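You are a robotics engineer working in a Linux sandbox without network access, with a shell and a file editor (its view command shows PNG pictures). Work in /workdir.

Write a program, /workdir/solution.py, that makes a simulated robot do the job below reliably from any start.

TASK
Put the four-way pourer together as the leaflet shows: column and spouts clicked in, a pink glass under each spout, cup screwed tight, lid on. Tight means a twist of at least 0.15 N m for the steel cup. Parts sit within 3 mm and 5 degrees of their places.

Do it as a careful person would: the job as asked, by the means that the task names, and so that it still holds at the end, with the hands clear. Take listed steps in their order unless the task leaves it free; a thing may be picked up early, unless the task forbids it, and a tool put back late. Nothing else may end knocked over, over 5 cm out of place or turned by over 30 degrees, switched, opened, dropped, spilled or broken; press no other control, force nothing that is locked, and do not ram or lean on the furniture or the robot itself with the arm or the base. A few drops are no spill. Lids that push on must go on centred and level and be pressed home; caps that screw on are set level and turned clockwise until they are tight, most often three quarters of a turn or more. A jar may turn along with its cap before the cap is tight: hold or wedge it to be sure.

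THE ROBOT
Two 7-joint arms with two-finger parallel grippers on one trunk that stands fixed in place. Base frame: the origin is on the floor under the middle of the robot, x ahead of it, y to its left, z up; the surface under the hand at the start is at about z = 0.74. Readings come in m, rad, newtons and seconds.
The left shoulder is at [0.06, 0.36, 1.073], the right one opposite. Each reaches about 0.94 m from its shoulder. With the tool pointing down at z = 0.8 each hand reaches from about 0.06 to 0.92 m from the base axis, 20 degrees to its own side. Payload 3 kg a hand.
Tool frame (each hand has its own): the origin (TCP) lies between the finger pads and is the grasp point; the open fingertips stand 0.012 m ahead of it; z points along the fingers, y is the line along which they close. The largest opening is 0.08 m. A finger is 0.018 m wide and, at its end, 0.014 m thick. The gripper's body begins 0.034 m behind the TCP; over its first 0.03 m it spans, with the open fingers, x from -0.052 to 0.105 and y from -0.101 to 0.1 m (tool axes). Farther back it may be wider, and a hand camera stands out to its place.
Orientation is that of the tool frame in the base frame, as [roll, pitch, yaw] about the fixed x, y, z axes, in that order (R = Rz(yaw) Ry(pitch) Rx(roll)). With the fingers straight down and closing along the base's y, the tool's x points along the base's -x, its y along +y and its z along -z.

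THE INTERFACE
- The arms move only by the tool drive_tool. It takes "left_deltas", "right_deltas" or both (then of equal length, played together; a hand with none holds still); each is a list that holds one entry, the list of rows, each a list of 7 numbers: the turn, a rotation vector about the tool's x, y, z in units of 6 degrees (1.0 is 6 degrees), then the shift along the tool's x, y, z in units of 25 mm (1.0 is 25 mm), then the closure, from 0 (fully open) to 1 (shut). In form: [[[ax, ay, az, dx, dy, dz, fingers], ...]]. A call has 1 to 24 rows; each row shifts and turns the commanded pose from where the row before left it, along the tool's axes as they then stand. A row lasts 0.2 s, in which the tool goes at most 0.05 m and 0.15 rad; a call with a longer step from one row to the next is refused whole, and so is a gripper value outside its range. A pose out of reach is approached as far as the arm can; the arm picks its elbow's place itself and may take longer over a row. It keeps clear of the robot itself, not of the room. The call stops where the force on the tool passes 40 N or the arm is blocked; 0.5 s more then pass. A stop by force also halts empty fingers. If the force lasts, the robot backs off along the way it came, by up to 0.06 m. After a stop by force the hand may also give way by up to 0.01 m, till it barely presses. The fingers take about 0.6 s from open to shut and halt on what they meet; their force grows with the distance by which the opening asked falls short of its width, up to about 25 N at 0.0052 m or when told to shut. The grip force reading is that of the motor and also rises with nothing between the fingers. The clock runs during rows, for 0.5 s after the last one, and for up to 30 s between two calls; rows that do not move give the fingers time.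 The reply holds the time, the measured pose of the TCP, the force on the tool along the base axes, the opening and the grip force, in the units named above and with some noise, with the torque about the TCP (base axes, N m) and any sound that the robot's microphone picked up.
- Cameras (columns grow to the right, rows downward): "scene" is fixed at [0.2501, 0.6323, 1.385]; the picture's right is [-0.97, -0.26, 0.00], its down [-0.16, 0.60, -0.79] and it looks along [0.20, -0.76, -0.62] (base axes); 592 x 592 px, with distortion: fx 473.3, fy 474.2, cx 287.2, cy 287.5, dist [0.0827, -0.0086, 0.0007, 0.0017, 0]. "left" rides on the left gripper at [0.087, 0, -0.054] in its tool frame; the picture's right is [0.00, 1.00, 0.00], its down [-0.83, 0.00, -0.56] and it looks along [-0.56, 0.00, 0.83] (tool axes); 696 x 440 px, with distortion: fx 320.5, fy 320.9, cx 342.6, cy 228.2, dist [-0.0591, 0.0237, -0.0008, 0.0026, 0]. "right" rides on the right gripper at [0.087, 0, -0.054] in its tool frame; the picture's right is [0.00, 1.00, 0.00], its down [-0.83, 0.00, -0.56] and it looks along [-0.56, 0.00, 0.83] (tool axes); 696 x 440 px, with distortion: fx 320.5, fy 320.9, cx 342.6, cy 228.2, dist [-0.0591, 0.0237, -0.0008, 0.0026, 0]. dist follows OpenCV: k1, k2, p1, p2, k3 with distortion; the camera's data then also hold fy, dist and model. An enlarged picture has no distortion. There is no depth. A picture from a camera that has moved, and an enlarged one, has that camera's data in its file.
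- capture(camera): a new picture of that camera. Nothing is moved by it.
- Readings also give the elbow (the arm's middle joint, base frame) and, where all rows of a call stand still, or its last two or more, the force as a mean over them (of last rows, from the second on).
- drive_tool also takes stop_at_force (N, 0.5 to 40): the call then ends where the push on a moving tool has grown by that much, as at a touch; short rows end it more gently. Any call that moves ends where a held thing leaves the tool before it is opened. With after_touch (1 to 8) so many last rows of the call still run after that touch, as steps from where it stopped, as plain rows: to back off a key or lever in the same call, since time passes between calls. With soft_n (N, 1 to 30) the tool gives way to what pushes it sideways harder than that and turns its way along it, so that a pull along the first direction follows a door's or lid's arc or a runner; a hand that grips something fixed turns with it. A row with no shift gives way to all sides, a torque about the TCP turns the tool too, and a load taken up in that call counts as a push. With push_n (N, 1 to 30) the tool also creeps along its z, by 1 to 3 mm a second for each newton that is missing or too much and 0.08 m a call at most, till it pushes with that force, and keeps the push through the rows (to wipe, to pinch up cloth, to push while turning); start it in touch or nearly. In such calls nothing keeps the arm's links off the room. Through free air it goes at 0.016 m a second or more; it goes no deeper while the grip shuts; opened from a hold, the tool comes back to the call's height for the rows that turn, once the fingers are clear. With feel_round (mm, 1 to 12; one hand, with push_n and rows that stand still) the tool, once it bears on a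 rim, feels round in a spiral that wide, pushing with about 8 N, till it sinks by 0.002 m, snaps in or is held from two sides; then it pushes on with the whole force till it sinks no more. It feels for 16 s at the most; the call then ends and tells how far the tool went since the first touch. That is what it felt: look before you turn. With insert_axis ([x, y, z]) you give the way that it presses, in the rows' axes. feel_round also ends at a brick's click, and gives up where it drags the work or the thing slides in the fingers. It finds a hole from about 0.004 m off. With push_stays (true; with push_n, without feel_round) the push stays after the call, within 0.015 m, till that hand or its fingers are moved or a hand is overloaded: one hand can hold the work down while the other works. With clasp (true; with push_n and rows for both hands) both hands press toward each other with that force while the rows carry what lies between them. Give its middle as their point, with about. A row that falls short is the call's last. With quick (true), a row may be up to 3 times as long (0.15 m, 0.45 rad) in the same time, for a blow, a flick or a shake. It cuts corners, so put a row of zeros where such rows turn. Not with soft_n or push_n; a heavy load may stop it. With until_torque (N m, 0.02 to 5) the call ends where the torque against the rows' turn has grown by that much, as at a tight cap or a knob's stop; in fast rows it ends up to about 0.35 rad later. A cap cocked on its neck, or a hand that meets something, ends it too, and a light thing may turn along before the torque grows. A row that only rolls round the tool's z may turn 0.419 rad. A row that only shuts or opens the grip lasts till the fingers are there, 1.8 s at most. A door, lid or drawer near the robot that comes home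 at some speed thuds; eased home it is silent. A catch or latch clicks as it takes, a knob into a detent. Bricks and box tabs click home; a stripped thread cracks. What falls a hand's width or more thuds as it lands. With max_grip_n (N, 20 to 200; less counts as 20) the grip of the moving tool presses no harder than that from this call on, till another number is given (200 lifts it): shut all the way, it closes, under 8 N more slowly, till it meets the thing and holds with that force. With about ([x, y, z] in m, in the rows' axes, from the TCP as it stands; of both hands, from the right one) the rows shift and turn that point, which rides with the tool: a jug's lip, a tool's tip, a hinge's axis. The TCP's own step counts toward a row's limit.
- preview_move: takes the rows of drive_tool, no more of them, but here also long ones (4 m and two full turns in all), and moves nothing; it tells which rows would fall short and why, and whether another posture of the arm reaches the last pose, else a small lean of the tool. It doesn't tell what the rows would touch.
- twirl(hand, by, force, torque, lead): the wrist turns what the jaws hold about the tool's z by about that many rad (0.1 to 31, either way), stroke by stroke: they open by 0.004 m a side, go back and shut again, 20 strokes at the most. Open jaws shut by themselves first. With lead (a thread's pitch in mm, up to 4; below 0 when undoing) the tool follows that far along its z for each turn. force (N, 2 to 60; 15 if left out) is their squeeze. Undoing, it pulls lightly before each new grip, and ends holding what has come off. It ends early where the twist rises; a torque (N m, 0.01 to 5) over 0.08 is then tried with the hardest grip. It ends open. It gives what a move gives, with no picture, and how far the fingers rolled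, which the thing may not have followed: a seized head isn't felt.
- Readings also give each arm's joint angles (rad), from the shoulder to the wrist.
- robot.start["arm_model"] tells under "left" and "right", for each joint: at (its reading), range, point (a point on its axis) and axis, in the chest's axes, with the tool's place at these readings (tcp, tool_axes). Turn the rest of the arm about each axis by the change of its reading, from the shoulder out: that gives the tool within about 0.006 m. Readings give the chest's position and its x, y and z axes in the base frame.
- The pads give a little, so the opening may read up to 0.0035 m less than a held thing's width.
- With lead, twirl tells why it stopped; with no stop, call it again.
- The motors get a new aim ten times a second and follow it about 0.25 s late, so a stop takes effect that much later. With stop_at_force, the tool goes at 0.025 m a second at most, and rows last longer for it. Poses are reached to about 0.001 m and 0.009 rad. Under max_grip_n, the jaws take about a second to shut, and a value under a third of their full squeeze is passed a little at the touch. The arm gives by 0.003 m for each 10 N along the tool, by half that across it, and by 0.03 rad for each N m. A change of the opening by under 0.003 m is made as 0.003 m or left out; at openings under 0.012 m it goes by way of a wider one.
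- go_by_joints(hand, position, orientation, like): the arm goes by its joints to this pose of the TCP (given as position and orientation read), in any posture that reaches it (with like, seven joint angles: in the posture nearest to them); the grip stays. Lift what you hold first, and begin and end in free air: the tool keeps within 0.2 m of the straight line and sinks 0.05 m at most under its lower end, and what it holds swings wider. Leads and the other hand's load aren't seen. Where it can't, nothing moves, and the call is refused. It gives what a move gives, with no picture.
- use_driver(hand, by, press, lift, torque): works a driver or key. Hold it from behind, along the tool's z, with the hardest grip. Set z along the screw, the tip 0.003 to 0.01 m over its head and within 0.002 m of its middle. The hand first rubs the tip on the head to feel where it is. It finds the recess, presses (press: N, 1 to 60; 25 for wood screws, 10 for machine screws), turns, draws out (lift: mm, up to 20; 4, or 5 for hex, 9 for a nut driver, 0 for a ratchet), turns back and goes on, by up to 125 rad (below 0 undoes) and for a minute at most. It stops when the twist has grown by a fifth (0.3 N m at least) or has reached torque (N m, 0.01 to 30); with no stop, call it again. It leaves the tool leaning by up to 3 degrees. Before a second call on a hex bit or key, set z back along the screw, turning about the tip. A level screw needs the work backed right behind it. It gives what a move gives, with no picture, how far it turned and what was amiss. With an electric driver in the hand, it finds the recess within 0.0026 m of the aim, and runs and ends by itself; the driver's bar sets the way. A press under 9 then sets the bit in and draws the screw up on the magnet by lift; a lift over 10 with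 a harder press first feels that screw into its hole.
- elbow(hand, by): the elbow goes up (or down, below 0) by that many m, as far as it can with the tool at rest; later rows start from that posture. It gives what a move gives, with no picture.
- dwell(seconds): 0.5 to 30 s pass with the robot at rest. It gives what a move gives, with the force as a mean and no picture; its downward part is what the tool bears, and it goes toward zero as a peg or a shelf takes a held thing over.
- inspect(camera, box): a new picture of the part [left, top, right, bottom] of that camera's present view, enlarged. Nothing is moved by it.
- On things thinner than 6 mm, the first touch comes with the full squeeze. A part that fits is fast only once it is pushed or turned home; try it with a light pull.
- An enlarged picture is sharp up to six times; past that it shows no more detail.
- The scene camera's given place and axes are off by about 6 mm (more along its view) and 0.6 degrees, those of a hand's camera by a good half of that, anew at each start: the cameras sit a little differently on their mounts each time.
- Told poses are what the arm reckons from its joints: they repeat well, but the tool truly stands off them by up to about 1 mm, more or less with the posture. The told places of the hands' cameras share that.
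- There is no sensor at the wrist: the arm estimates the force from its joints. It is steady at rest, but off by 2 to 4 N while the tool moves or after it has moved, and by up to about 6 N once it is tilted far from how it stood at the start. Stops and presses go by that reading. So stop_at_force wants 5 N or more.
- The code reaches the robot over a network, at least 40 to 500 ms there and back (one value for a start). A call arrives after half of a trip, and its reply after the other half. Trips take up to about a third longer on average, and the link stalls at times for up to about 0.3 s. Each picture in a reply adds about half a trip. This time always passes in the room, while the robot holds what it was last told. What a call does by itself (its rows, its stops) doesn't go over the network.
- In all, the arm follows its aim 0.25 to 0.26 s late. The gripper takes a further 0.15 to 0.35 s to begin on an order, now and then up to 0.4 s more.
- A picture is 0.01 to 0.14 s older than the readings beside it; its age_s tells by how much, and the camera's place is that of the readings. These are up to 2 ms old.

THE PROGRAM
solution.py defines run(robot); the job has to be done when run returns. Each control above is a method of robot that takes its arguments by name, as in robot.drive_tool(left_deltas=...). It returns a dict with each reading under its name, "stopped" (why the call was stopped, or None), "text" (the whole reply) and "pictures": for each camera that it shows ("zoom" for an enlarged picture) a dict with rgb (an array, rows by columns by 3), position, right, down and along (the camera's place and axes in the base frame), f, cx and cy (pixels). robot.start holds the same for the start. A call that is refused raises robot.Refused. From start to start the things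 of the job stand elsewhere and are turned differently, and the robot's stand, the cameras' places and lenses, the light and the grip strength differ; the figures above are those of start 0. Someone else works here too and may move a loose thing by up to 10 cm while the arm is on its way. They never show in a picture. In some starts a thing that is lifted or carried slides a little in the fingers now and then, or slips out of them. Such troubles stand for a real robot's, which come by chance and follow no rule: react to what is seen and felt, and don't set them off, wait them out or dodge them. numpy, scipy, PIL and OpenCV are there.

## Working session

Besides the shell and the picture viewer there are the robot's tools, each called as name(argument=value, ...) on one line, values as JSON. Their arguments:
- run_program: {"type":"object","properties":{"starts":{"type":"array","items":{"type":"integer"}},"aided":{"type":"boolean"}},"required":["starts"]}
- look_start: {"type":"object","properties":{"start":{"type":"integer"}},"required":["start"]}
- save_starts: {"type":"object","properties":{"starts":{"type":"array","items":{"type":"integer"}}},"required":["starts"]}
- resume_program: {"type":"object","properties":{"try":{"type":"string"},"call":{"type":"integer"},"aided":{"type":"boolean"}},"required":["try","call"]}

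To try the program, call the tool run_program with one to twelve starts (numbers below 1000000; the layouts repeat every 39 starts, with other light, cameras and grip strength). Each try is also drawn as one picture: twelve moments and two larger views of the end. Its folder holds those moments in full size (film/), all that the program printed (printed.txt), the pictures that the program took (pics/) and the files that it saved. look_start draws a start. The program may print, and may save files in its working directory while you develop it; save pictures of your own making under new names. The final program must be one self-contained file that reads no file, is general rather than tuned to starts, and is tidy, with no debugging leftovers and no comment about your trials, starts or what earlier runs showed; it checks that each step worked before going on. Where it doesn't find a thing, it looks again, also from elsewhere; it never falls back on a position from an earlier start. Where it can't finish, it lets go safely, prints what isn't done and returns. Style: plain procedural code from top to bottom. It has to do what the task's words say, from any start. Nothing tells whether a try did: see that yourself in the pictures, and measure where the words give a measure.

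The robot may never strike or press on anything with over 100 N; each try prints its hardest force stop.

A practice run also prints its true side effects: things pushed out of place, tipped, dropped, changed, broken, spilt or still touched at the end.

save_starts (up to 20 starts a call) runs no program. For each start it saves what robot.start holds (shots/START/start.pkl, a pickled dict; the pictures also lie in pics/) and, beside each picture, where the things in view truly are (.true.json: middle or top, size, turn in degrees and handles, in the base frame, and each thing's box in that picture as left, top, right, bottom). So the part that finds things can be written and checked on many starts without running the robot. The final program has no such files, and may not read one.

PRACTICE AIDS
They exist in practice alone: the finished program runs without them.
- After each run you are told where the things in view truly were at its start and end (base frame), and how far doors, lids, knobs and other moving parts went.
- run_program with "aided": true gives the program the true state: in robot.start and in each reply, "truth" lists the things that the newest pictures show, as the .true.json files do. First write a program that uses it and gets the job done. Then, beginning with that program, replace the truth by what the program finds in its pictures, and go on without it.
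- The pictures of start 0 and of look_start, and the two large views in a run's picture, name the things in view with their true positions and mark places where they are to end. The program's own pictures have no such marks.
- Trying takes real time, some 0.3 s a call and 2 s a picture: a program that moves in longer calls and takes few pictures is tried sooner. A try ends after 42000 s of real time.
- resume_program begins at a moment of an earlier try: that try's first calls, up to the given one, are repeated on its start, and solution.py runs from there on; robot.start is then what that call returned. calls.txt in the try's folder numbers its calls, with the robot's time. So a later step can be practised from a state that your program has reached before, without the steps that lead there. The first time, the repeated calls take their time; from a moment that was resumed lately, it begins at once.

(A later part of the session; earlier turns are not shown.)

```bash
cd /workdir && sed -n 1,520p solution.py
```

```text
"""Put the four-way pourer together: column, four pink glasses, cross piece, steel cup, four spouts, lid.

The hands' cameras are first calibrated on the pourer's foot and on the rack, the block in which the column stands.
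The parts are found by laying their shapes on the edges in the pictures. Each carry is then planned from what is
known, and checked by eye, by feel and by ear. A part that has slipped or moved is looked for again.

All that is known is kept in one dict, job. Poses are 4 x 4 matrices, in the base frame unless said otherwise.
"""
import cv2
import numpy as np
from numpy.linalg import inv, norm
from scipy.ndimage import gaussian_filter1d, maximum_filter, maximum_filter1d
from scipy.optimize import least_squares
from scipy.spatial.transform import Rotation

MM = 0.001
HANDS = ("left", "right")
TABLE_TOP = 0.74
FULL_OPENING = 80 * MM
MOST_TROUBLES = 10
MOST_CARRIES = 80


# ---------------------------------------------------------------- frames

def frame(position=(0, 0, 0), axes=None):
    pose = np.eye(4)
    pose[:3, 3] = position
    if axes is not None:
        pose[:3, :3] = axes
    return pose


def turn(axis, degrees):
    return frame(axes=Rotation.from_euler(axis, degrees, degrees=True).as_matrix())


def shift(x=0.0, y=0.0, z=0.0):
    return frame((x, y, z))


def apply(pose, points):
    return points @ pose[:3, :3].T + pose[:3, 3]


def unit(vectors):
    return vectors / (norm(vectors, axis=-1, keepdims=True) + 1e-12)


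def nudged(pose, step):
    """The pose turned about its own origin by step[:3] and shifted by step[3:] (base axes)."""
    return frame(pose[:3, 3] + step[3:], Rotation.from_rotvec(step[:3]).as_matrix() @ pose[:3, :3])


def step_between(start, end):
    """The step that nudged() needs to get from start to end."""
    twist = Rotation.from_matrix(end[:3, :3] @ start[:3, :3].T).as_rotvec()
    return np.r_[twist, end[:3, 3] - start[:3, 3]]


def differ(first, second):
    """Whether two poses are farther apart than a measurement may be off."""
    change = step_between(first, second)
    return norm(change[3:]) > 4 * MM or norm(change[:3]) > 0.08


def tilt_of(pose):
    return np.degrees(np.arccos(np.clip(pose[2, 2], -1, 1)))


def is_lying(pose):
    return 20 < tilt_of(pose) < 160


def heading_of(vector):
    return np.degrees(np.arctan2(vector[1], vector[0]))


def levelled(pose):
    return shift(*pose[:3, 3]) @ turn("z", heading_of(pose[:3, 0]))


def apart(first, second):
    """Level distance between two poses."""
    return norm(first[:2, 3] - second[:2, 3])


# ---------------------------------------------------------------- shapes (given in mm)
# A shape has solids, which hide things and are in the way, and wires, the edges that it shows.

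CORNERS = [(1, 1), (-1, 1), (-1, -1), (1, -1)]
SIDES = [(1, 0), (0, 1), (-1, 0), (0, -1)]


def box(half_x, half_y, bottom, top, x=0, y=0):
    return {"low": MM * np.array([x - half_x, y - half_y, bottom]),
            "high": MM * np.array([x + half_x, y + half_y, top])}


def cone(bottom, top, bottom_radius, top_radius):
    widest = max(bottom_radius, top_radius)
    return dict(box(widest, widest, bottom, top), radii=MM * np.array([bottom_radius, top_radius]))


def hull_of(solid, grow=0.0):
    """Points round the bottom and the top of a solid, grown by so much."""
    low, high = solid["low"] - grow, solid["high"] + grow
    if "radii" not in solid:
        return np.array(np.meshgrid(*zip(low, high))).reshape(3, -1).T
    return np.array([(radius * np.cos(angle), radius * np.sin(angle), z) for angle in np.arange(16) * np.pi / 8
                     for radius, z in zip(solid["radii"] + grow, (low[2], high[2]))])


def line(*corners):
    return [MM * np.array(corners, float)]


def ring(radius, z, x=0, y=0):
    angles = np.linspace(0, 2 * np.pi, 97)
    return line(*[(x + radius * np.cos(a), y + radius * np.sin(a), z) for a in angles])


def rings(radius, z, places):
    return [ring(radius, z, x, y)[0] for x, y in places]


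def oblong(half_x, half_y, z, x=0, y=0):
    return line(*[(x + a * half_x, y + b * half_y, z) for a, b in CORNERS + CORNERS[:1]])


def uprights(half_x, half_y, bottom, top, x=0, y=0):
    return [line((x + a * half_x, y + b * half_y, bottom), (x + a * half_x, y + b * half_y, top))[0]
            for a, b in CORNERS]


def cross_wires(z):
    corners = [(a * c + b * s, b * c - a * s, z) for c, s in SIDES for a, b in [(13, 13), (74, 13), (74, -13)]]
    return line(*corners, corners[0])


def shape(solids, wires, spacing, clear=False):
    """Sample the wires every so many mm, with the way that they run there."""
    points, ways = [], []
    for wire in wires:
        legs = np.diff(wire, axis=0)
        run_up = np.r_[0, np.cumsum(norm(legs, axis=1))]
        count = max(2, int(run_up[-1] / (spacing * MM)))
        at = (np.arange(count) + 0.5) / count * run_up[-1]
        leg = np.searchsorted(run_up, at) - 1
        points.append(wire[leg] + unit(legs[leg]) * (at - run_up[leg])[:, None])
        ways.append(unit(legs[leg]))
    low = np.min([solid["low"] for solid in solids], axis=0)
    high = np.max([solid["high"] for solid in solids], axis=0)
    return {"solids": solids, "points": np.vstack(points), "ways": np.vstack(ways), "clear": clear,
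            "spacing": spacing * MM, "middle": (low + high) / 2, "radius": norm(high - low) / 2}


def outline(form, eye):
    """The wires' samples together with the flanks of the round solids, as seen from the eye."""
    points, ways = [form["points"]], [form["ways"]]
    for solid in form["solids"]:
        if "radii" not in solid:
            continue
        bottom, top = solid["low"][2], solid["high"][2]
        at_eye = solid["radii"][0] + np.diff(solid["radii"])[0] * (eye[2] - bottom) / (top - bottom)
        if abs(at_eye) >= norm(eye[:2]):
            continue
        count = max(1, int((top - bottom) / form["spacing"]))
        for side in (-1, 1):
            angle = np.arctan2(eye[1], eye[0]) + side * np.arccos(at_eye / norm(eye[:2]))
            ends = np.c_[np.outer(solid["radii"], [np.cos(angle), np.sin(angle)]), [bottom, top]]
            points.append(ends[0] + np.outer((np.arange(count) + 0.5) / count, ends[1] - ends[0]))
            ways.append(np.tile(unit(ends[1] - ends[0]), (count, 1)))
    return np.vstack(points), np.vstack(ways)


def finger_shape(width):
    """The two fingers at an opening (m), in the tool frame."""
    half = width / MM / 2
    steps = [(9, 0, 14.5, -6.5, 11), (10, 8, 20, -13, -6.5), (10.5, 11, 27, -40, -13)]
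    return shape([box(x, (outer - inner) / 2, low, high, y=side * (half + (inner + outer) / 2))
                  for x, inner, outer, low, high in steps for side in (-1, 1)], ring(1, 0), 1)


OUTLETS = [(60 * a, 60 * b) for a, b in SIDES]
RACK_HOLES = [(-35, 46 * k) for k in (-1.5, -0.5, 0.5, 1.5)]
WALLS = [box(700, 100, -700, 1200, y=-558), box(100, 700, -700, 1200, x=458)]  # at the table's right and far edges
SHAPES = {
    "table": shape([box(350, 450, -30, 0)] + WALLS, oblong(349.5, 449.5, 0), 10),
    "leaflet": shape([box(148.5, 210, -60, 0, x=148.5)],
                     oblong(148.5, 210, 0, x=148.5) + oblong(43.2, 202, 0, x=138.7) + oblong(131, 67, 0, x=138.7)
                     + oblong(34, 34, 0, x=45.5, y=-134), 8),
    "rack": shape([box(60, 85, 0, 26)], oblong(60, 85, 26) + oblong(60, 85, 0) + rings(5.4, 26, RACK_HOLES), 2.5),
    "foot": shape([box(90, 90, 0, 22), box(17, 17, 22, 42)],
                  oblong(90, 90, 22) + oblong(17, 17, 42) + oblong(10.45, 10.45, 42) + rings(21.25, 22, OUTLETS), 2.5),
    "column": shape([box(10, 10, 0, 20), box(12, 12, 20, 88), box(8, 8, 88, 98), cone(98, 111, 3.8, 3.8)],
                    oblong(10, 10, 1.5) + uprights(10, 10, 1.5, 20) + oblong(12, 12, 20) + uprights(12, 12, 20, 88)
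                    + oblong(12, 12, 88) + uprights(8, 8, 88, 97.8) + oblong(8, 8, 97.8), 1.5),
    "cross": shape([box(74, 13, 0, 12), box(13, 74, 0, 12)],
                   cross_wires(12) + cross_wires(0.3) + oblong(8.5, 8.5, 12) + rings(5, 12, OUTLETS), 2),
    "glass": shape([cone(0, 64, 18.55, 22.8)], ring(22.7, 64) + ring(21.3, 64), 2, clear=True),
    "cup": shape([cone(0, 14, 18, 18), cone(14, 32, 18, 28), cone(32, 70, 28, 28)],
                 ring(18, 0) + ring(18, 14) + ring(27.95, 70) + ring(24.9, 70), 2),
    "spout": shape([cone(0, 3, 3, 4.5), cone(3, 19, 4.5, 4.5), cone(19, 34.5, 8.9, 8.9), cone(34.5, 36, 8.9, 7.4)],
                   ring(3, 0) + ring(8.9, 19) + ring(8.9, 34.5) + ring(7.4, 36), 1),
    "lid": shape([cone(0, 8, 24, 24), cone(8, 11.3, 29, 29), cone(11.3, 27.5, 8, 8)],
                 ring(28.9, 8) + ring(28.9, 11.3) + ring(8, 11.3) + ring(7.8, 27.5), 2),
}
SHAPES["spare"] = SHAPES["glass"]  # a clear glass, which is no part of the pourer
GLASS_SIDE_WIRES = ring(22.85, 64) + ring(18.7, 2.2) + ring(19.2, 9.5)
SIDE_SHAPES = dict(SHAPES, glass=shape(SHAPES["glass"]["solids"], GLASS_SIDE_WIRES, 2))


# ---------------------------------------------------------------- the things on the table

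WANTED = {"column": 1, "glass": 4, "cross": 1, "cup": 1, "spout": 4, "lid": 1}  # the parts, in the leaflet's order
FURNITURE = ("table", "leaflet", "rack")
ROUND = ("glass", "cup", "spout", "lid")
BULK = {"spout": 2, "cup": 2, "column": 1}  # the bulkiest solid of a shape, where that isn't the first
FASTENED = {"column": 1.7, "cup": 5.7, "spout": 2, "lid": 4}  # how proud (mm) these stand till they are fastened


def new_thing(kind, pose, home=None):
    """A thing's home is "foot" once it is built into the pourer, and "rack" while it stands in the rack."""
    return {"kind": kind, "pose": pose, "home": home, "hand": None, "balks": 0}


def form_of(thing):
    """A thing's shape with the edges that it shows: a held or fallen one shows its bottom too."""
    return (SIDE_SHAPES if thing["hand"] or tilt_of(thing["pose"]) > 20 else SHAPES)[thing["kind"]]


def points_of(thing):
    return apply(thing["pose"], outline(SHAPES[thing["kind"]], np.ones(3))[0])


def middle_of(thing):
    return apply(thing["pose"], SHAPES[thing["kind"]]["middle"])


def core_of(thing):
    """The middle of a thing's bulkiest solid."""
    solid = SHAPES[thing["kind"]]["solids"][BULK.get(thing["kind"], 0)]
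    return apply(thing["pose"], (solid["low"] + solid["high"]) / 2)


def resting(kind, tilt):
    """How a thing lies at a tilt on a level top, with its middle over the origin."""
    pose = turn("y", tilt)
    if kind in FURNITURE:
        return pose
    lowest = min(apply(pose, hull_of(solid))[:, 2].min() for solid in SHAPES[kind]["solids"])
    return shift(-apply(pose, SHAPES[kind]["middle"])[0], 0, -lowest) @ pose


def of_kind(things, kind):
    return [thing for thing in things if thing["kind"] == kind]


def screens_of(things):
    return [(SHAPES[thing["kind"]], thing["pose"]) for thing in things if thing["kind"] != "table"]


def the(job, kind):
    return of_kind(job["things"], kind)[0]


def held_by(job, *hands):
    return [thing for thing in job["things"] if thing["hand"] in hands]


def obstacles(job, *left_out):
    """The things that no hand holds, but for those left out."""
    return [thing for thing in job["things"] if not thing["hand"] and all(thing is not t for t in left_out)]


def missing(job, kind):
    return WANTED[kind] - len(of_kind(job["things"], kind))


def still_to_do(job):
    """The kinds of part that aren't all built in yet, in the leaflet's order."""
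    built = [thing["kind"] for thing in job["things"] if thing["home"] == "foot"]
    return [kind for kind, count in WANTED.items() if built.count(kind) < count]


def move_pourer(job, change):
    """Correct where the foot and all that is built on it are thought to be."""
    for thing in job["things"]:
        if "foot" in (thing["kind"], thing["home"]):
            thing["pose"] = change @ thing["pose"]


def lose(job, thing, how):
    """Strike a part off the list, so that it is looked for again."""
    job["things"] = [other for other in job["things"] if other is not thing]
    raise RuntimeError("the %s %s" % (thing["kind"], how))


# ---------------------------------------------------------------- reach and clearance

DOWN = turn("y", 180)
WAITING = {"left": shift(0.26, 0.62, 1.0) @ turn("z", 45) @ DOWN, "right": shift(0.31, -0.38, 1.15) @ DOWN}
REST_POSTURE = np.array([0, 0, 0, 2.0, 0, 1.14, -0.785])
LEAST_BEND = np.array([-9, -9, -9, 0.62, -9, -9, -9])  # the elbow is never stretched quite straight
ROOMY = 40 * MM  # more room than this is no better
BERTH = {"leaflet": 8 * MM, "glass": 3 * MM, "spare": 3 * MM}  # room to spare round loose things that tip easily


def arm_chain(job, hand, joints):
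    """Tool poses, joint points and joint axes for an array of postures."""
    model = job["robot"].start["arm_model"][hand]
    axes_now = np.tile(np.transpose(job["robot"].start["chest axes"]), (len(joints), 1, 1))
    origin = np.array(job["robot"].start["chest position"])
    points, axes = np.empty((2, len(joints), 7, 3))
    for j, (axis, point) in enumerate(zip(unit(np.array(model["axis"])), np.array(model["point"]))):
        points[:, j], axes[:, j] = axes_now @ point + origin, axes_now @ axis
        skew, angle = np.cross(np.eye(3), axis), (joints[:, j] - model["at"][j])[:, None, None]
        axes_now = axes_now @ (np.eye(3) + np.sin(angle) * skew + (1 - np.cos(angle)) * (skew @ skew))
        origin = points[:, j] - axes_now @ point
    tools = np.tile(np.eye(4), (len(joints), 1, 1))
    tools[:, :3, :3] = axes_now @ np.transpose(model["tool_axes"])
    tools[:, :3, 3] = axes_now @ np.array(model["tcp"]) + origin
    return tools, points, axes


def solve_arm(job, hand, targets, joints=None):
    """Postures for an array of tool poses, and how far (rad) each keeps from the joints' ends.

    From given joints the arm moves as little as it can, as it does in rows; else it keeps its elbow up.
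    """
    low, high = np.transpose(job["robot"].start["arm_model"][hand]["range"])
    low = np.maximum(low, LEAST_BEND)
    pull = np.zeros(7)
    if joints is None:
        pull = np.array([0.3, 0.03, 0.3, 0.03, 0.06, 0.02, 0.02])
        joints = np.tile(REST_POSTURE, (len(targets), 1))
        _, points, axes = arm_chain(job, hand, joints[:1])
        out = targets[:, :3, 3] - 0.2 * targets[:, :3, 2] - points[0, 0]
        bearing = np.arctan2(out[:, 1], out[:, 0])
        roll = axes[0, 6, 2] * (np.arctan2(-targets[:, 0, 1], targets[:, 1, 1]) - bearing)
        joints[:, 0] = axes[0, 0, 2] * bearing
        joints[:, 6] += (roll - joints[:, 6] + np.pi) % (2 * np.pi) - np.pi
    for round_ in range(30 if pull.any() else 10):
        tools, points, axes = arm_chain(job, hand, joints)
        twist = Rotation.from_matrix(targets[:, :3, :3] @ tools[:, :3, :3].swapaxes(1, 2)).as_rotvec()
        error = np.c_[targets[:, :3, 3] - tools[:, :3, 3], 0.3 * twist][..., None]
        rates = np.concatenate([np.cross(axes, tools[:, None, :3, 3] - points), 0.3 * axes], axis=2)
        drift = pull * (REST_POSTURE - joints) + 0.5 * (pull > 0) * (np.clip(joints, low + 0.3, high - 0.3) - joints)
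        drift = drift[..., None] * (round_ < 26)
        step = (rates @ np.linalg.solve(rates.swapaxes(1, 2) @ rates + 1e-4 * np.eye(6),
                                        error - rates.swapaxes(1, 2) @ drift) + drift)[..., 0]
        joints = np.clip(joints + step / np.maximum(1, np.abs(step).max(axis=1, keepdims=True) / 0.3), low, high)
    spare = np.minimum(joints - low, high - joints).min(axis=1)
    return joints, np.where(np.abs(error).max(axis=(1, 2)) < 1 * MM, spare, -1.0)


def solve_rises(job, hand, pose, joints, rises):
    """Like solve_arm(), for the poses so far straight above one at which the arm has the given joints."""
    return solve_arm(job, hand, np.array([shift(z=z) @ pose for z in rises]), np.tile(joints, (len(rises), 1)))


def hand_balls(width):
    """Balls (x, y, z, radius) that cover the hand at an opening (m), in the tool frame."""
    half = width / MM / 2
    balls = [(x, side * (half + y), z, 4) for side in (-1, 1) for x in (-5, 5) for y in (4, 10.5) for z in (8, 0)]
    balls += [(x, side * (half + y), z, 6) for side in (-1, 1) for x in (-5, 5)
              for y, z in ((12, -9), (17, -18), (21, -27))]
    balls += [(x, y, -45, 11) for x in (-11, 11) for y in np.linspace(-92, 92, 15)]
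    balls += [(0, y, z, radius) for y in np.linspace(-80, 80, 7) for z, radius in ((-65, 26), (-92, 30))]
    balls += [(-47, y, -52, 7.5) for y in (-13, 0, 13)] + [(-42, y, z, 13) for y in (-8, 8) for z in (-68, -86)]
    balls += [(92, 0, -74, 23), (65, 0, -88, 12), (45, 0, -96, 12), (-42, 42, -135, 30), (-42, -42, -135, 30)]
    balls += [(0, 0, z, 48) for z in (-140, -175, -210, -245)]
    return MM * np.array(balls)


def place_balls(tools, balls):
    centres = balls[:, :3] @ tools[:, :3, :3].swapaxes(1, 2) + tools[:, None, :3, 3]
    return np.dstack([centres, np.broadcast_to(balls[:, 3], centres.shape[:2])])


def arm_balls(job, hand, joints):
    """Balls that cover elbow, forearm and wrist in an array of postures."""
    _, points, axes = arm_chain(job, hand, joints)
    elbow, wrist = points[:, 3], points[:, 5]
    back = axes[:, 4] * np.sign(((elbow - wrist) * axes[:, 4]).sum(axis=1, keepdims=True))
    inward = axes[:, 5] * (1 if hand == "right" else -1)
    balls = [(elbow + 0.05 * axes[:, 3], 0.065), (elbow - 0.05 * axes[:, 3], 0.065), (wrist, 0.06),
             (wrist + 0.075 * inward, 0.06), (wrist + 0.1 * back + 0.08 * inward, 0.045),
             (wrist + 0.2 * back + 0.02 * inward, 0.065), (wrist + 0.3 * back, 0.065)]
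    return np.stack([np.c_[centre, np.full(len(joints), radius)] for centre, radius in balls], axis=1)


def pedestal_balls(job):
    """Balls that cover both shoulders and the links under them."""
    shoulders = [arm_chain(job, hand, REST_POSTURE[None])[1][0, 1] for hand in HANDS]
    return np.array([np.r_[shoulder - [0, 0, depth], radius] for shoulder in shoulders
                     for depth, radius in ((0, 0.11), (0.13, 0.07), (0.25, 0.08))])


def riding_balls(job, hand):
    """Balls that cover the hand as it is now, with what it holds."""
    balls = [hand_balls(job["reading"][hand + "_width"])]
    for thing in held_by(job, hand):
        points = outline(SHAPES[thing["kind"]], np.ones(3))[0][::5]
        balls.append(np.c_[apply(thing["in_hand"], points), np.full(len(points), 5 * MM)])
    return np.vstack(balls)


def gaps(balls, things):
    """For each solid of the things and each set of balls, the least distance between them, up to ROOMY."""
    balls = np.ascontiguousarray(np.moveaxis(balls, -1, 0), np.float32)
    low, high = (balls[:3] - balls[3]).min(axis=2).T, (balls[:3] + balls[3]).max(axis=2).T
    found = [np.full(len(low), ROOMY)]
    for thing in things:
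        form, middle, back = SHAPES[thing["kind"]], middle_of(thing), np.float32(inv(thing["pose"]))
        near = norm(np.clip(middle, low, high) - middle, axis=1) < form["radius"] + ROOMY
        x, y, z = np.tensordot(back[:3, :3], balls[:3, near], 1) + back[:3, 3, None, None]
        berth = 0 if thing["home"] else BERTH.get(thing["kind"], 0)
        for solid in form["solids"] if near.any() else []:
            ends = np.float32([solid["low"], solid["high"]]).T
            out = [np.maximum(first - at, at - last) for at, (first, last) in zip((x, y, z), ends)]
            if "radii" in solid:
                out[:2] = [np.sqrt(x * x + y * y) - np.interp(z, ends[2], solid["radii"])]
            gap = (np.sqrt(sum(np.maximum(part, 0) ** 2 for part in out)) - balls[3, near]).min(axis=1)
            found.append(found[0].copy())
            found[-1][near] = np.minimum(gap - berth, ROOMY)
    return np.array(found)


def other_hand(hand):
    return "left" if hand == "right" else "right"


def joints_of(job, hand):
    return np.array(job["reading"][hand + "_joint angles"])


def arm_clearance(job, hand, joints, balls, things, other_waits=False):
    """For each posture, the room round the arm and the balls that ride on its tool."""
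    other = other_hand(hand)
    parked = job["waiting"][other] if other_waits else joints_of(job, other)[None]
    theirs = np.r_[arm_balls(job, other, parked)[0], job["pedestals"],
                   place_balls(arm_chain(job, other, parked)[0], hand_balls(0.0)[::-3])[0]]
    arm = arm_balls(job, hand, joints) + [0, 0, 0, 10 * MM]
    ours = np.concatenate([place_balls(arm_chain(job, hand, joints)[0], balls), arm], axis=1)
    large = ours[:, ours[0, :, 3] > 20 * MM, None]
    between = norm(large[..., :3] - theirs[:, :3], axis=-1) - large[..., 3] - theirs[:, 3]
    return np.minimum(gaps(ours, things).min(axis=0), between.min(axis=(1, 2)) - 30 * MM)


def crowding(room):
    return 8 * MM / np.maximum(room, MM) - 8 * MM / ROOMY


def rate_poses(job, hand, tools, width, things, room, rise=0.0):
    """A cost for each tool pose; infinite where the arm can't get there from above with that much room.

    Poses like those at which something has gone wrong cost more, and are given up at the third time.
    """
    costs = np.full(len(tools), np.inf)
    balls = hand_balls(width)
    able = np.flatnonzero(gaps(place_balls(tools, balls), things).min(axis=0) >= room)
    if len(able):
        lifted = [shift(z=z) @ tools[able] for z in np.unique(rise * np.array([0, 0.2, 0.45, 0.7, 1]))]
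        by_hand = gaps(np.hstack([place_balls(poses, balls) for poses in lifted]), things)
        above, spare_above = solve_arm(job, hand, lifted[-1])
        joints, spare = solve_arm(job, hand, lifted[0], above)
        spare = np.minimum(spare, spare_above)
        by_arm = np.min([arm_clearance(job, hand, q, balls[-4:], things, True) for q in (joints, above)], axis=0)
        cost = crowding(by_hand).sum(axis=0) + crowding(by_arm) + 0.15 / np.maximum(spare, 0.01) \
            + 0.1 * (joints[:, [0, 2, 4]] ** 2).sum(axis=1) + 0.05 * np.abs(joints[:, 6] - joints_of(job, hand)[6])
        costs[able] = np.where((spare > 0.04) & (by_hand.min(axis=0) >= room) & (by_arm >= 10 * MM), cost, np.inf)
    failures = sum((norm(tools[:, :3, :3] - tried[:3, :3], axis=(1, 2)) < 0.7)
                   & (norm(tools[:, :2, 3] - tried[:2, 3], axis=1) < 0.03) for tried in job["ill_tried"])
    unhindered = norm(tools[:, :2, 3] - WAITING[other_hand(hand)][:2, 3], axis=1) > 0.22
    return np.where(unhindered & (failures < 3), costs + 12 * failures, np.inf)


# ---------------------------------------------------------------- moving

ROW_TURN, ROW_SHIFT = np.radians(6), 25 * MM
SAG = 65 * MM
CROSSING = {"left": shift(0.45, 0.20, 1.10) @ DOWN, "right": shift(0.45, -0.24, 1.10) @ DOWN}  # for detours


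def tool_pose(job, hand):
    reading = job["reading"]
    return frame(reading[hand + "_position"], Rotation.from_euler("xyz", reading[hand + "_orientation"]).as_matrix())


def take_reading(job, hand, reply):
    """Keep a reply's readings, carry a held thing along, and notice if it has gone."""
    job["reading"] = reply
    job["snapped"] |= "snap" in reply.get("heard", "")
    job["aim"][hand] = tool_pose(job, hand)
    for thing in held_by(job, *HANDS):
        thing["pose"] = tool_pose(job, thing["hand"]) @ thing["in_hand"]
        if reply[thing["hand"] + "_width"] < 4 * MM or "left the tool" in (reply["stopped"] or ""):
            lose(job, thing, "slipped out of the fingers")
    return reply


def play(job, hand, rows, **options):
    rows = [[float(value) for value in row] + [job["closure"][hand]] for row in rows]
    return take_reading(job, hand, job["robot"].drive_tool(**{hand + "_deltas": [rows]}, **options))


def drive(job, hand, target, stride=35 * MM, touch=None):
    """Go straight to a pose. With touch (N) the move may end early on something: then True is returned."""
    start = job["aim"][hand]
    whole = step_between(start, target)
    count = max(1, int(np.ceil(max(norm(whole[3:]) / stride, norm(whole[:3]) / 0.12))))
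    poses = [nudged(start, whole * i / count) for i in range(count)]
    rows = [np.r_[whole[:3] @ pose[:3, :3] / ROW_TURN, whole[3:] @ pose[:3, :3] / ROW_SHIFT] / count for pose in poses]
    for first in range(0, count, 24):
        reply = play(job, hand, rows[first:first + 24], **({"stop_at_force": touch} if touch else {}))
        if reply["stopped"] and touch:
            return True
        if reply["stopped"]:
```

```bash
cd /workdir/dev && cat ../runs/042_start136/printed.txt | head -30; ./L 042_start136 'foot|not found' 200 | head -60
```

```text
Trouble: not found: glass
The pourer is done.
== 042_start136
[10 14] search foot 0 [116, 53, 53, 44, 46]
[31 51] search foot 0 [118, 51, 43, 36, 43]
[44 72] glimpse foot None 0.471
[63 107] TROUBLE not found: glass
[77 136] glimpse foot None 0.59
[90 156] PICK column right 3.735 lean 0 tilt 0 0.024 [0.39 0.19 0.8] to foot
[99 175] PUT column foot tilt 0 [0.34 -0.07 0.76]
[104 179] seen foot [0. 0. 0.15 0.37 -0.12 -0.49] 0.778 ERR [0.6 0.1 -0.5] tilt 0/0
[257 431] PICK glass left 4.396 lean 30 tilt 30 0.044 [0.5 -0.06 0.77] to foot
[267 447] PUT glass foot tilt 30 [0.4 -0.07 0.75]
[271 450] refit foot 0.054 [0. 0. 4.65 -19.97 36.59 -0.79] 0.504
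[271 450] seen foot [0. 0. 4.65 -19.97 36.59 -0.79] 0.504 ERR [-0.4 -0.3 -1.3] tilt 0/0
[276 457] PICK glass right 4.732 lean 30 tilt 30 0.044 [0.42 -0.27 0.77] to foot
[287 477] PUT glass foot tilt 30 [0.32 0.03 0.75]
[291 481] seen foot [0. 0. 0.77 1.09 -0.08 0.97] 0.581 ERR [0.7 -0.4 -0.4] tilt 0/0
[296 488] PICK glass right 5.623 lean 30 tilt 30 0.044 [0.35 -0.39 0.77] to foot
[306 502] PUT glass foot tilt 30 [0.26 -0.03 0.75]
[310 507] seen foot [0. 0. -0.05 0.11 0.58 0.35] 0.46 ERR [0.8 0.2 -0.] tilt 0/0
[315 514] PICK glass right 6.369 lean 45 tilt 45 0.044 [0.24 -0.29 0.77] to foot
[325 529] PUT glass foot tilt 45 [0.32 -0.09 0.75]
[329 533] PUT glass foot tilt 45 [0.32 -0.09 0.75]
[332 535] seen foot [0. 0. 0.15 -0.35 -0.15 -0.18] 0.419 ERR [0.5 0. -0.2] tilt 0/0
```

```bash
cd /workdir && sed -n 520,1000p solution.py
```

```text
        if reply["stopped"]:
            raise RuntimeError("the %s arm was stopped: %s" % (hand, reply["stopped"]))
    short = step_between(tool_pose(job, hand), target)
    if norm(short[3:]) > 12 * MM or norm(short[:3]) > 0.1:
        raise RuntimeError("the %s arm fell short of its aim" % hand)
    job["aim"][hand] = target
    return False


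def set_fingers(job, hand, width):
    """Drive the fingers to an opening (m) and return the one that they reach."""
    aim, closure = job["aim"][hand], float(np.clip(1 - width / FULL_OPENING, 0, 1))
    if closure != job["closure"][hand]:
        job["closure"][hand] = closure
        if not play(job, hand, [np.zeros(6)])["stopped"]:
            job["aim"][hand] = aim
    return job["reading"][hand + "_width"]


def swing(job, hand, target, joints):
    orientation = Rotation.from_matrix(target[:3, :3]).as_euler("xyz")
    reply = take_reading(job, hand, job["robot"].go_by_joints(
        hand=hand, position=target[:3, 3].tolist(), orientation=orientation.tolist(), like=joints.tolist()))
    if reply["stopped"]:
        raise RuntimeError("the %s arm was stopped: %s" % (hand, reply["stopped"]))


def align(job, hand, target):
    """Go to a pose near by. By the joints the arm gets there more exactly than by rows."""
    joints, spare = solve_arm(job, hand, target[None], joints_of(job, hand)[None])
    if spare[0] < 0:
        raise RuntimeError("the %s arm can't reach its aim" % hand)
    swing(job, hand, target, joints[0])


def routes(job, hand, target):
    """Clear ways to a pose, best first: how far to rise, then the pose over the target and its posture.

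    By the joints the tool may sag, so an empty hand crosses well above the tallest part if it can.
    """
    rises = np.arange(0, 0.29, 0.04)
    balls, things = riding_balls(job, hand), obstacles(job)
    ups, up_spare = solve_rises(job, hand, job["aim"][hand], joints_of(job, hand), rises)
    downs, down_spare = solve_rises(job, hand, target, solve_arm(job, hand, target[None])[0], rises)
    up_room, down_room = [arm_clearance(job, hand, joints, balls, things) for joints in (ups, downs)]
    up_good = np.logical_and.accumulate((up_spare >= 0) & (up_room >= min(up_room[0], 4 * MM) - 2 * MM))
    down_good = np.logical_and.accumulate((down_spare > 0.02) & (down_room >= min(down_room[0], 4 * MM) - 2 * MM))
    tops = [points_of(thing)[:, 2].max() for thing in things if thing["kind"] not in FURNITURE]
    cruise = max(tops) + SAG if tops and not held_by(job, hand) else 0
    efforts = np.add.outer(*[25 * rises + 50 * np.maximum(cruise - end[2, 3] - rises, 0)
                             for end in (job["aim"][hand], target)])
    found, ramp = [], np.linspace(-3 * MM, 60 * MM, 25)
    for up, down in sorted(np.argwhere(np.outer(up_good, down_good)).tolist(), key=lambda pair: efforts[tuple(pair)]):
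        if found and efforts[up, down] > min(found)[0]:
            break
        room = arm_clearance(job, hand, np.linspace(ups[up], downs[down], 25), balls, things)
        if (room > np.minimum(8 * MM, np.minimum(up_room[up_good].max() + ramp,
                                                 down_room[down_good].max() + ramp[::-1]))).all():
            found.append((efforts[up, down] + 0.3 * (ROOMY - room.min()) / MM, up, down))
    return [(rises[up], shift(z=rises[down]) @ target, downs[down]) for _, up, down in sorted(found)]


def travel(job, hand, target, detour=True):
    """Bring the tool to a pose through free air: up, across by the joints, and down."""
    if not differ(job["aim"][hand], target):
        return
    if detour:
        job["bound_for"] = target
    for rise, over, joints in routes(job, hand, target)[:1]:
        if rise:
            drive(job, hand, shift(z=rise) @ job["aim"][hand])
        try:
            swing(job, hand, over, joints)
        except job["robot"].Refused as refusal:
            break
        if over[2, 3] > target[2, 3] + MM:
            drive(job, hand, target)
        return
    if not detour:
        raise RuntimeError("the %s arm finds no clear way" % hand)
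    halfway = (joints_of(job, hand) + solve_arm(job, hand, target[None])[0][0]) / 2
    posture = solve_arm(job, hand, CROSSING[hand][None])[0]
    posture[0, 6] = halfway[6]
    travel(job, hand, arm_chain(job, hand, posture)[0][0], detour=False)
    travel(job, hand, target, detour=False)


def call_up(job, hand):
    """Make room for a hand: the other one goes to its waiting place."""
    travel(job, other_hand(hand), WAITING[other_hand(hand)])


# ---------------------------------------------------------------- fitting shapes to pictures

def make_view(picture, camera, screens=()):
    """A picture with its camera's pose, its edge tensor and the things that stand before the lens."""
    tone = cv2.GaussianBlur(np.sqrt(np.asarray(picture["rgb"], np.float32) + 4), (0, 0), 0.9)
    grey = tone.mean(axis=2, keepdims=True)
    tone = grey + 2 * cv2.GaussianBlur(tone - grey, (0, 0), 1.0)
    across = cv2.Scharr(tone, cv2.CV_32F, 1, 0, scale=1 / 32)
    down = cv2.Scharr(tone, cv2.CV_32F, 0, 1, scale=1 / 32)
    tensor = np.dstack([(across * across + down * down).mean(axis=2),
                        (across * across - down * down).mean(axis=2),
                        (2 * across * down).mean(axis=2)])
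    return {"rgb": np.asarray(picture["rgb"]), "tensor": tensor, "camera": camera, "screens": list(screens),
            "faint": 6 * float(np.median(tensor[..., 0])) + 0.03 ** 2,
            "focal": np.array([picture["f"], picture.get("fy", picture["f"])]),
            "centre": np.array([picture["cx"], picture["cy"]]) - 0.5,
            "lens": np.array(picture.get("dist", np.zeros(5)), float)}


def project(view, points):
    """Pixels and depths of base-frame points, and whether they fall in the picture."""
    local = apply(inv(view["camera"]), points)
    depth = np.maximum(local[..., 2], 1e-3)
    x, y = local[..., 0] / depth, local[..., 1] / depth
    k1, k2, p1, p2, k3 = view["lens"]
    r2 = np.minimum(x * x + y * y, 3.0)
    gain = 1 + r2 * (k1 + r2 * (k2 + r2 * k3))
    bent = np.stack([x * gain + 2 * p1 * x * y + p2 * (r2 + 2 * x * x),
                     y * gain + 2 * p2 * x * y + p1 * (r2 + 2 * y * y)], axis=-1)
    pixels = bent * view["focal"] + view["centre"]
    size = np.array(view["rgb"].shape[1::-1])
    shown = (pixels > 2).all(axis=-1) & (pixels < size - 3).all(axis=-1) & (r2 < 3.0) & (depth > 0.01)
    return pixels, depth, shown


def sample(image, pixels):
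    """The image at a two-dimensional array of pixels."""
    return cv2.remap(image, pixels.astype(np.float32), None, cv2.INTER_LINEAR)


def hidden_by(form, pose, points, eye, grow):
    """Which points the solids, grown by so much, hide from the eye."""
    back = inv(pose)
    start = apply(back, points)
    ray = apply(back, eye) - start + 1e-12
    hidden = np.zeros(len(points), bool)
    if norm(np.cross(form["middle"] - start, unit(ray)), axis=1).min(initial=9) > form["radius"] + grow:
        return hidden
    for solid in form["solids"]:
        cuts = np.array([solid["low"] - grow - start, solid["high"] + grow - start]) / ray
        enter = np.maximum(cuts.min(axis=0).max(axis=1), 0)
        leave = np.minimum(cuts.max(axis=0).min(axis=1), 1)
        hit = enter < leave
        if "radii" in solid and hit.any():
            slope = np.diff(solid["radii"])[0] / (solid["high"][2] - solid["low"][2])
            radius = solid["radii"][0] + grow + slope * (start[:, 2] - solid["low"][2])
            a = (ray[:, :2] ** 2).sum(axis=1) - (slope * ray[:, 2]) ** 2
            b = (ray[:, :2] * start[:, :2]).sum(axis=1) - radius * slope * ray[:, 2]
            c = (start[:, :2] ** 2).sum(axis=1) - radius ** 2
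            at = np.array([enter, leave, np.clip(-b / (a + 1e-15), enter, leave)])
            hit &= (a * at * at + 2 * b * at + c).min(axis=0) < 0
        hidden |= hit
    return hidden


def edge_profiles(form, pose, view, reach, screens):
    """The picture's edge strength across each visible edge sample, out to reach (m) on both sides."""
    eye = view["camera"][:3, 3]
    points, ways = outline(form, apply(inv(pose), eye))
    points, ways = apply(pose, points), ways @ pose[:3, :3].T
    keep = project(view, points)[2] & (norm(np.cross(ways, unit(points - eye)), axis=1) > 0.3)
    points, ways = points[keep], ways[keep]
    keep = np.ones(len(points), bool) if form["clear"] else ~hidden_by(form, pose, points, eye, -0.2 * MM)
    for other, place in list(screens) + view["screens"]:
        if not other["clear"]:
            keep &= ~hidden_by(other, place, points + 4 * MM * unit(eye - points), eye, 0.8 * MM)
    points, ways = points[keep], ways[keep]
    if len(points) < 6:
        return None
    pixels, depth, _ = project(view, points)
    along = unit(project(view, points + 1e-4 * ways)[0] - pixels)
    normal = along[:, ::-1] * [-1, 1]
    pull = np.stack([((project(view, points + 1e-4 * axis)[0] - pixels) * normal).sum(axis=1) / 1e-4
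                     for axis in np.eye(3)], axis=1)
    scale = view["focal"][0] / np.median(depth)
    half = int(np.ceil(reach * scale)) + 2
    offsets = np.arange(-half, half + 0.1, 0.5)
    track = pixels[:, None] + offsets[:, None] * normal[:, None]
    stride = np.clip(0.3 * form["spacing"] * scale, 0.7, 2.0)
    tensor = np.mean([sample(view["tensor"], track + k * stride * along[:, None]) for k in (-1, 0, 1)], axis=0)
    double = np.c_[normal[:, 0] ** 2 - normal[:, 1] ** 2, 2 * normal[:, 0] * normal[:, 1]]
    aligned = (tensor[..., 1:] * double[:, None]).sum(axis=2)
    strength = gaussian_filter1d(np.sqrt(np.maximum(tensor[..., 0] + aligned, 0) / 2), 1.0, axis=1)
    credit = np.maximum(aligned, 0) / (tensor[..., 0] + view["faint"])
    before, here, after = strength[:, :-2], strength[:, 1:-1], strength[:, 2:]
    is_peak = (here > before) & (here >= after)
    between = np.where(is_peak, 0.25 * (before - after) / np.minimum(before - 2 * here + after, -1e-9), 0)
    return {"slopes": np.c_[np.cross(points - pose[:3, 3], pull), pull], "scale": scale, "half": half,
            "peak_at": offsets[1:-1] + between, "credit": credit[:, 1:-1] * is_peak,
            "strength": here * is_peak, "pixels": pixels, "normal": normal}


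def best_jump(profiles, freedom, reach):
    """The step, within reach and the freedom given, that lays most samples on edges."""
    slopes = np.vstack([p["slopes"] / p["scale"] for p in profiles]) @ freedom
    span = np.minimum(2.5, 0.8 * reach / (np.abs(slopes).max(axis=0) + 1e-9))
    trials = np.random.default_rng(0).uniform(-1, 1, (900, len(span))) * span
    trials[:300] *= np.linspace(0, 1, 300)[:, None]
    total = np.zeros(len(trials))
    for p in profiles:
        width = max(1.0, 0.12 * reach * p["scale"])
        smooth = gaussian_filter1d(maximum_filter1d(p["credit"], 2 * int(1.5 * width) + 1, axis=1), 1.5 * width, axis=1)
        smooth = np.pad(smooth, ((0, 0), (1, 1)))
        index = np.clip(np.rint(2 * (trials @ (p["slopes"] @ freedom).T + p["half"])), 0, 4 * p["half"])
        total += smooth[np.arange(len(smooth)), index.astype(int)].sum(axis=1)
    return freedom @ trials[np.argmax(total / len(slopes) - 0.004 * (trials ** 2).sum(axis=1))]


def matches(profile, step, tolerance):
    """For each sample after the step: how far off its likeliest edge is (pixels), and its weight."""
    miss = profile["peak_at"] - (profile["slopes"] @ step)[:, None]
    weight = profile["credit"] * np.exp(-0.5 * (miss / max(0.8, tolerance * profile["scale"])) ** 2)
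    rows, best = np.arange(len(miss)), (weight * np.sqrt(profile["strength"])).argmax(axis=1)
    return miss[rows, best], weight[rows, best]


def fit(form, guess, views, freedom, reach, screens=(), tolerance=0.2 * MM):
    """Lay a shape on the edges in the views. The columns of freedom are the likely steps from the guess.

    Returns the pose and the share of its visible edges that the pictures bear out.
    """
    pose, share = guess, 0.0
    undo = np.linalg.pinv(freedom)
    while True:
        last = reach <= 4 * tolerance
        profiles = [edge_profiles(form, pose, view, reach, screens) for view in views]
        profiles = [p for p in profiles if p]
        if not profiles:
            return pose, 0.0
        step = np.zeros(6) if reach < 1.5 * MM or last else best_jump(profiles, freedom, reach)
        so_far = undo @ step_between(guess, pose)
        slack = max(tolerance, 0.15 * reach)
        for _ in range(5):
            stiffness, load, weights = np.eye(len(so_far)), -so_far - undo @ step, []
            for p in profiles:
                miss, weight = matches(p, step, slack)
                weights.append(weight)
                slopes = p["slopes"] @ freedom
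                weighed = slopes.T * weight / (3 * max(0.8, slack * p["scale"]) ** 2)
                stiffness += weighed @ slopes
                load += weighed @ miss
            step = step + freedom @ np.linalg.solve(stiffness, load)
            share = float(np.concatenate(weights).sum() / max(sum(map(len, weights)), 40))
        pose = nudged(pose, step)
        if last:
            return pose, share
        reach *= 0.45


def leeway(turns, shifts, pose=np.eye(4), lever=np.zeros(3)):
    """Likely steps for fit(): turns (degrees) and shifts (mm) along the axes of a pose.

    The lever runs from the pivot of the turns to the shape's origin.
    """
    sizes = np.r_[np.radians(turns), MM * np.array(shifts)]
    steps = np.kron(np.eye(2), pose[:3, :3])
    steps[3:, :3] = np.cross(pose[:3, :3].T, lever).T
    return (steps * sizes)[:, sizes > 0]


# ---------------------------------------------------------------- looking

CAMERA_MOUNT = frame((0.0865, 0, -0.0535)) @ turn("y", -34.28) @ turn("z", 90)
CERTAIN, SEEN, GLIMPSED, HINTED = 0.48, 0.4, 0.3, 0.25  # shares of a shape's edges that the pictures have to bear out


def look(job, hand, focus=None):
    """A picture from a hand's camera: the whole view, or enlarged to hold the focus points."""
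    tool = tool_pose(job, hand)
    camera = tool @ job["mount"][hand]
    if focus is None:
        picture = job["robot"].capture(camera=hand)["pictures"][hand]
    else:
        whole = dict(job["optics"][hand], camera=camera)
        size = np.array(whole["rgb"].shape[1::-1])
        pixels = np.clip(project(whole, focus)[0], 0, size)
        extent = size * np.clip((np.ptp(pixels, axis=0) / size).max(), 0.25, 0.8)
        corner = np.clip((pixels.min(axis=0) + pixels.max(axis=0) - extent) / 2, 0, size - extent)
        window = [int(value) for value in np.r_[corner, corner + extent]]
        picture = job["robot"].inspect(camera=hand, box=window)["pictures"]["zoom"]
    fingers = finger_shape(job["reading"][hand + "_width"]), tool
    return dict(make_view(picture, camera, [fingers] + screens_of(held_by(job, hand))), hand=hand, tool=tool)


def remounted(job, views):
    """The views, with their cameras where these are now known to sit."""
    return [dict(view, camera=view["tool"] @ job["mount"][view["hand"]]) for view in views]


def around(points, margin):
    """The points, each spread out by a margin: a focus for look()."""
    return (np.atleast_2d(points)[:, None] + margin * np.r_[np.eye(3), -np.eye(3)]).reshape(-1, 3)


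def viewing_pose(job, hand, point, distance, yaw, slant):
    """The tool pose whose camera looks at a point, so many degrees off straight down."""
    camera = shift(*point) @ turn("z", yaw) @ turn("y", -slant) @ DOWN @ turn("z", 90) @ shift(z=-distance)
    return camera @ inv(job["mount"][hand])


def out_of_sight(job, hand, tools, points, things):
    """For each tool pose, whether one of the things stands between its camera and the point."""
    rays = unit((tools @ job["mount"][hand])[:, :3, 3] - points)
    beads = (points + [0, 0, 6 * MM] + rays * np.geomspace(0.008, 0.16, 16)[:, None, None]).swapaxes(0, 1)
    opaque = [thing for thing in things if not SHAPES[thing["kind"]]["clear"]]
    return gaps(np.dstack([beads, np.zeros(beads.shape[:2])]), opaque).min(axis=0) < 2 * MM


def go_and_look(job, point, distance, focus=None):
    """A list with a view of a point from above, by the hand that gets there best; empty if none does."""
    things, slants, choices = obstacles(job), np.repeat([0, 12, 24, 36], 12), []
    for hand in HANDS:
        tools = np.array([viewing_pose(job, hand, point, distance, 30 * i, slant) for i, slant in enumerate(slants)])
        costs = rate_poses(job, hand, tools, FULL_OPENING, things, 30 * MM) + slants / 30 \
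            + 2 * out_of_sight(job, hand, tools, point, things) + 2 * bool(held_by(job, hand)) \
            + abs(point[1] - CROSSING[hand][1, 3]) + 0.3 * (apart(job["aim"][hand], WAITING[hand]) < 5 * MM)
        choices.append((costs.min(), hand, tools[costs.argmin()]))
    cost, hand, tool = min(choices)
    if np.isinf(cost):
        return []
    call_up(job, hand)
    travel(job, hand, tool)
    return [look(job, hand, focus)]


def refit(job, thing, views, narrow, wide):
    """Fit a thing close to where it is thought to be, unless it fits clearly better farther off."""
    form, screens = form_of(thing), screens_of(obstacles(job, thing))
    near = fit(form, thing["pose"], views, narrow, 5 * MM, screens)
    far = max((fit(form, thing["pose"], views, wide, reach * MM, screens) for reach in (14, 32)),
              key=lambda found: found[1])
    return far if far[1] > near[1] + 0.1 else near


def sight(job, base, views):
    """The pose of what a part is to go on, from close views."""
    if base["kind"] == "rack":
        pose, share = fit(SHAPES["rack"], base["pose"], views, leeway((0, 0, 0), (0.5, 0.5, 0.5)), 3 * MM,
                          screens_of(obstacles(job, base)))
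        return pose if share > SEEN else base["pose"]
    spin = 1.5 if base["kind"] in ("foot", "cross") else 0
    pose, share = refit(job, base, views, leeway((0, 0, spin), (2, 2, 1)), leeway((0, 0, 3 * spin), (8, 8, 1)))
    if share < HINTED:
        job["foot_known"] = False
        raise RuntimeError("the %s isn't where it was" % base["kind"])
    move_pourer(job, pose @ inv(base["pose"]))
    return pose


def look_round(job, hand, thing):
    """Five views of a thing by one hand, from sides as unlike as can be."""
    call_up(job, hand)
    tools = np.array([viewing_pose(job, hand, middle_of(thing), 0.28, yaw, slant)
                      for yaw in range(0, 360, 15) for slant in (5, 25, 40)])
    costs = rate_poses(job, hand, tools, FULL_OPENING, obstacles(job), 30 * MM)
    tools = tools[costs < max(1.0, np.sort(costs)[15])]
    if len(tools) < 5:
        raise RuntimeError("the %s hand can't get round the %s" % (hand, thing["kind"]))
    chosen, views = [0], []
    while len(chosen) < 5:
        chosen.append(norm(tools[:, None, :3, :3] - tools[chosen, :3, :3], axis=(2, 3)).min(axis=1).argmax())
    for tool in tools[chosen][np.argsort(solve_arm(job, hand, tools[chosen])[0][:, 6])]:
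        travel(job, hand, tool)
        views.append(look(job, hand, around(points_of(thing), 20 * MM)))
    return views


def mount_misfit(steps, guess, sightings):
    """How badly (mm) a camera's place on its mount and a thing's pose agree with the sightings."""
    mount, pose = CAMERA_MOUNT @ nudged(np.eye(4), steps[:6]), nudged(guess, steps[6:])
    errors = [step_between(pose, tool @ mount @ seen) * [0.15, 0.15, 0.2, 1, 1, 1] for tool, seen in sightings]
    return np.ravel(errors + [0.06 * steps[:6]]) / MM


def calibrate(job, hand, thing, views):
    """Find how a hand's camera sits on its mount, from the way one thing looks from several sides."""
    guess, steps, screens = thing["pose"], np.zeros(12), screens_of(obstacles(job, thing))
    for reach in (32, 24, 12):
        views, freedom = remounted(job, views), leeway((1, 1, 1.5), (reach / 3, reach / 3, 5))
        fits = [fit(form_of(thing), nudged(guess, steps[6:]), [view], freedom, reach * MM, screens) for view in views]
        enough = max(SEEN, 0.72 * max(share for _, share in fits))
        sightings = [(view["tool"], inv(view["camera"]) @ pose)
                     for view, (pose, share) in zip(views, fits) if share > enough]
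        result = least_squares(mount_misfit, steps, loss="soft_l1", f_scale=0.5, args=(guess, sightings))
        steps = result.x
        job["mount"][hand] = CAMERA_MOUNT @ nudged(np.eye(4), steps[:6])
    if len(sightings) < 4 or np.abs(result.fun).max() > 2.5:
        job["mount"][hand] = CAMERA_MOUNT
        raise RuntimeError("the views of the %s disagree" % thing["kind"])
    thing["pose"] = levelled(nudged(guess, steps[6:]))


# ---------------------------------------------------------------- searching the pictures

ROSY = np.array([0.99, -1.42, 0.39])  # weights of red, green and blue that tell pink glass from clear glass
STEELY = np.array([-2, -2, 4])  # and steel from the table
PINK = 0.022


def pixels_of(view, points):
    return np.rint(np.clip(project(view, points)[0], -9000, 9000)).astype(np.int32)


def covered(view, screens, grow):
    """The pixels that the screens, grown by so much, take up in a view."""
    mask = np.zeros(view["rgb"].shape[:2], np.uint8)
    for form, pose in screens:
        for solid in form["solids"]:
            cv2.fillConvexPoly(mask, cv2.convexHull(pixels_of(view, apply(pose, hull_of(solid, grow)))), 1)
    return mask > 0


def bare_top(view, things):
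    """The pixels in which a view shows the table's top, if that is known, and none of the things."""
    mask = np.ones(view["rgb"].shape[:2], np.uint8)
    for table in of_kind(things, "table"):
        mask = cv2.fillPoly(0 * mask, [pixels_of(view, apply(table["pose"], 0.99 * SHAPES["table"]["points"]))], 1)
    return (mask > 0) & ~covered(view, view["screens"] + screens_of(things), 2.5 * MM)


def tints(view, bare):
    """A view's colours as logarithms, less those of the bare top."""
    light = np.log(cv2.GaussianBlur(view["rgb"].astype(np.float32), (0, 0), 2) + 8)
    return light - (np.median(light[bare], axis=0) if bare.any() else 0)


def pinkness(views, glasses, things):
    """For each glass, how much pinker it looks than the table round it."""
    sums, weights = np.zeros((2, len(glasses)))
    for view in views:
        top = bare_top(view, [thing for thing in things if not SHAPES[thing["kind"]]["clear"]])
        bare = bare_top(view, things + glasses)
        pink = tints(view, bare) @ ROSY
        for i, glass in enumerate(glasses):
            inside = top & covered(view, screens_of([glass]), -3 * MM)
            outside = bare & covered(view, screens_of([glass]), 35 * MM)
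            if min(inside.sum(), outside.sum()) > 100:
                sums[i] += inside.sum() * (np.median(pink[inside]) - 0.3 * np.median(pink[outside]))
                weights[i] += inside.sum()
    return sums / np.maximum(weights, 1)


def make_chart(views, low, high, cell, things, pink=False):
    """A grid over a level top, and what each view shows beside the known things.

    That is edges, and spots that are pink, or else dark or steely.
    """
    layers = []
    for view in views:
        bare = bare_top(view, things)
        tint = tints(view, bare)
        dark = cv2.morphologyEx(tint.max(axis=2), cv2.MORPH_BLACKHAT, np.ones((31, 31)))
        spots = np.clip(tint @ ROSY / (2 * PINK) - 0.25 if pink else dark / 0.7 + tint @ STEELY, 0, 1)
        normals = view["tensor"][..., 1:] / (view["tensor"][..., :1] + 2 * view["faint"])
        layers.append((np.dstack([normals, spots, bare]) * bare[..., None]).astype(np.float32))
    size = 4 * np.ceil((np.array(high[:2]) - low[:2]) / cell / 4).astype(int)
    return {"views": views, "layers": layers, "corner": np.array(low), "size": size, "cell": cell, "plans": {}}


def plan_at(chart, height):
    """The chart's layers, laid on a level plane and averaged. Edge normals come as doubled angles."""
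    if height not in chart["plans"]:
        rows, columns = chart["size"]
        x, y = (np.mgrid[:rows:4, :columns:4] + 1.5) * chart["cell"]
        points = np.dstack([x, y, np.full_like(x, height)]) + chart["corner"]
        total = np.zeros((4, rows, columns), np.float32)
        for view, layers in zip(chart["views"], chart["layers"]):
            pixels = project(view, points)[0]
            ahead = unit(project(view, points + [MM, 0, 0])[0] - pixels)
            fine = cv2.resize(np.dstack([pixels, ahead]).astype(np.float32), (columns, rows))
            seen = sample(layers, fine[..., :2])
            normals = (seen[..., 0] - 1j * seen[..., 1]) * (fine[..., 2] + 1j * fine[..., 3]) ** 2
            total += [normals.real, normals.imag, seen[..., 2], seen[..., 3]]
        chart["plans"][height] = [cv2.GaussianBlur(part / (total[3] + 0.3), (0, 0), 0.6) for part in total[:3]]
    return chart["plans"][height]


def likely_poses(chart, kind, rest, headings, count):
    """The poses, turned and shifted from a rest pose, at which a shape agrees best with the chart."""
```

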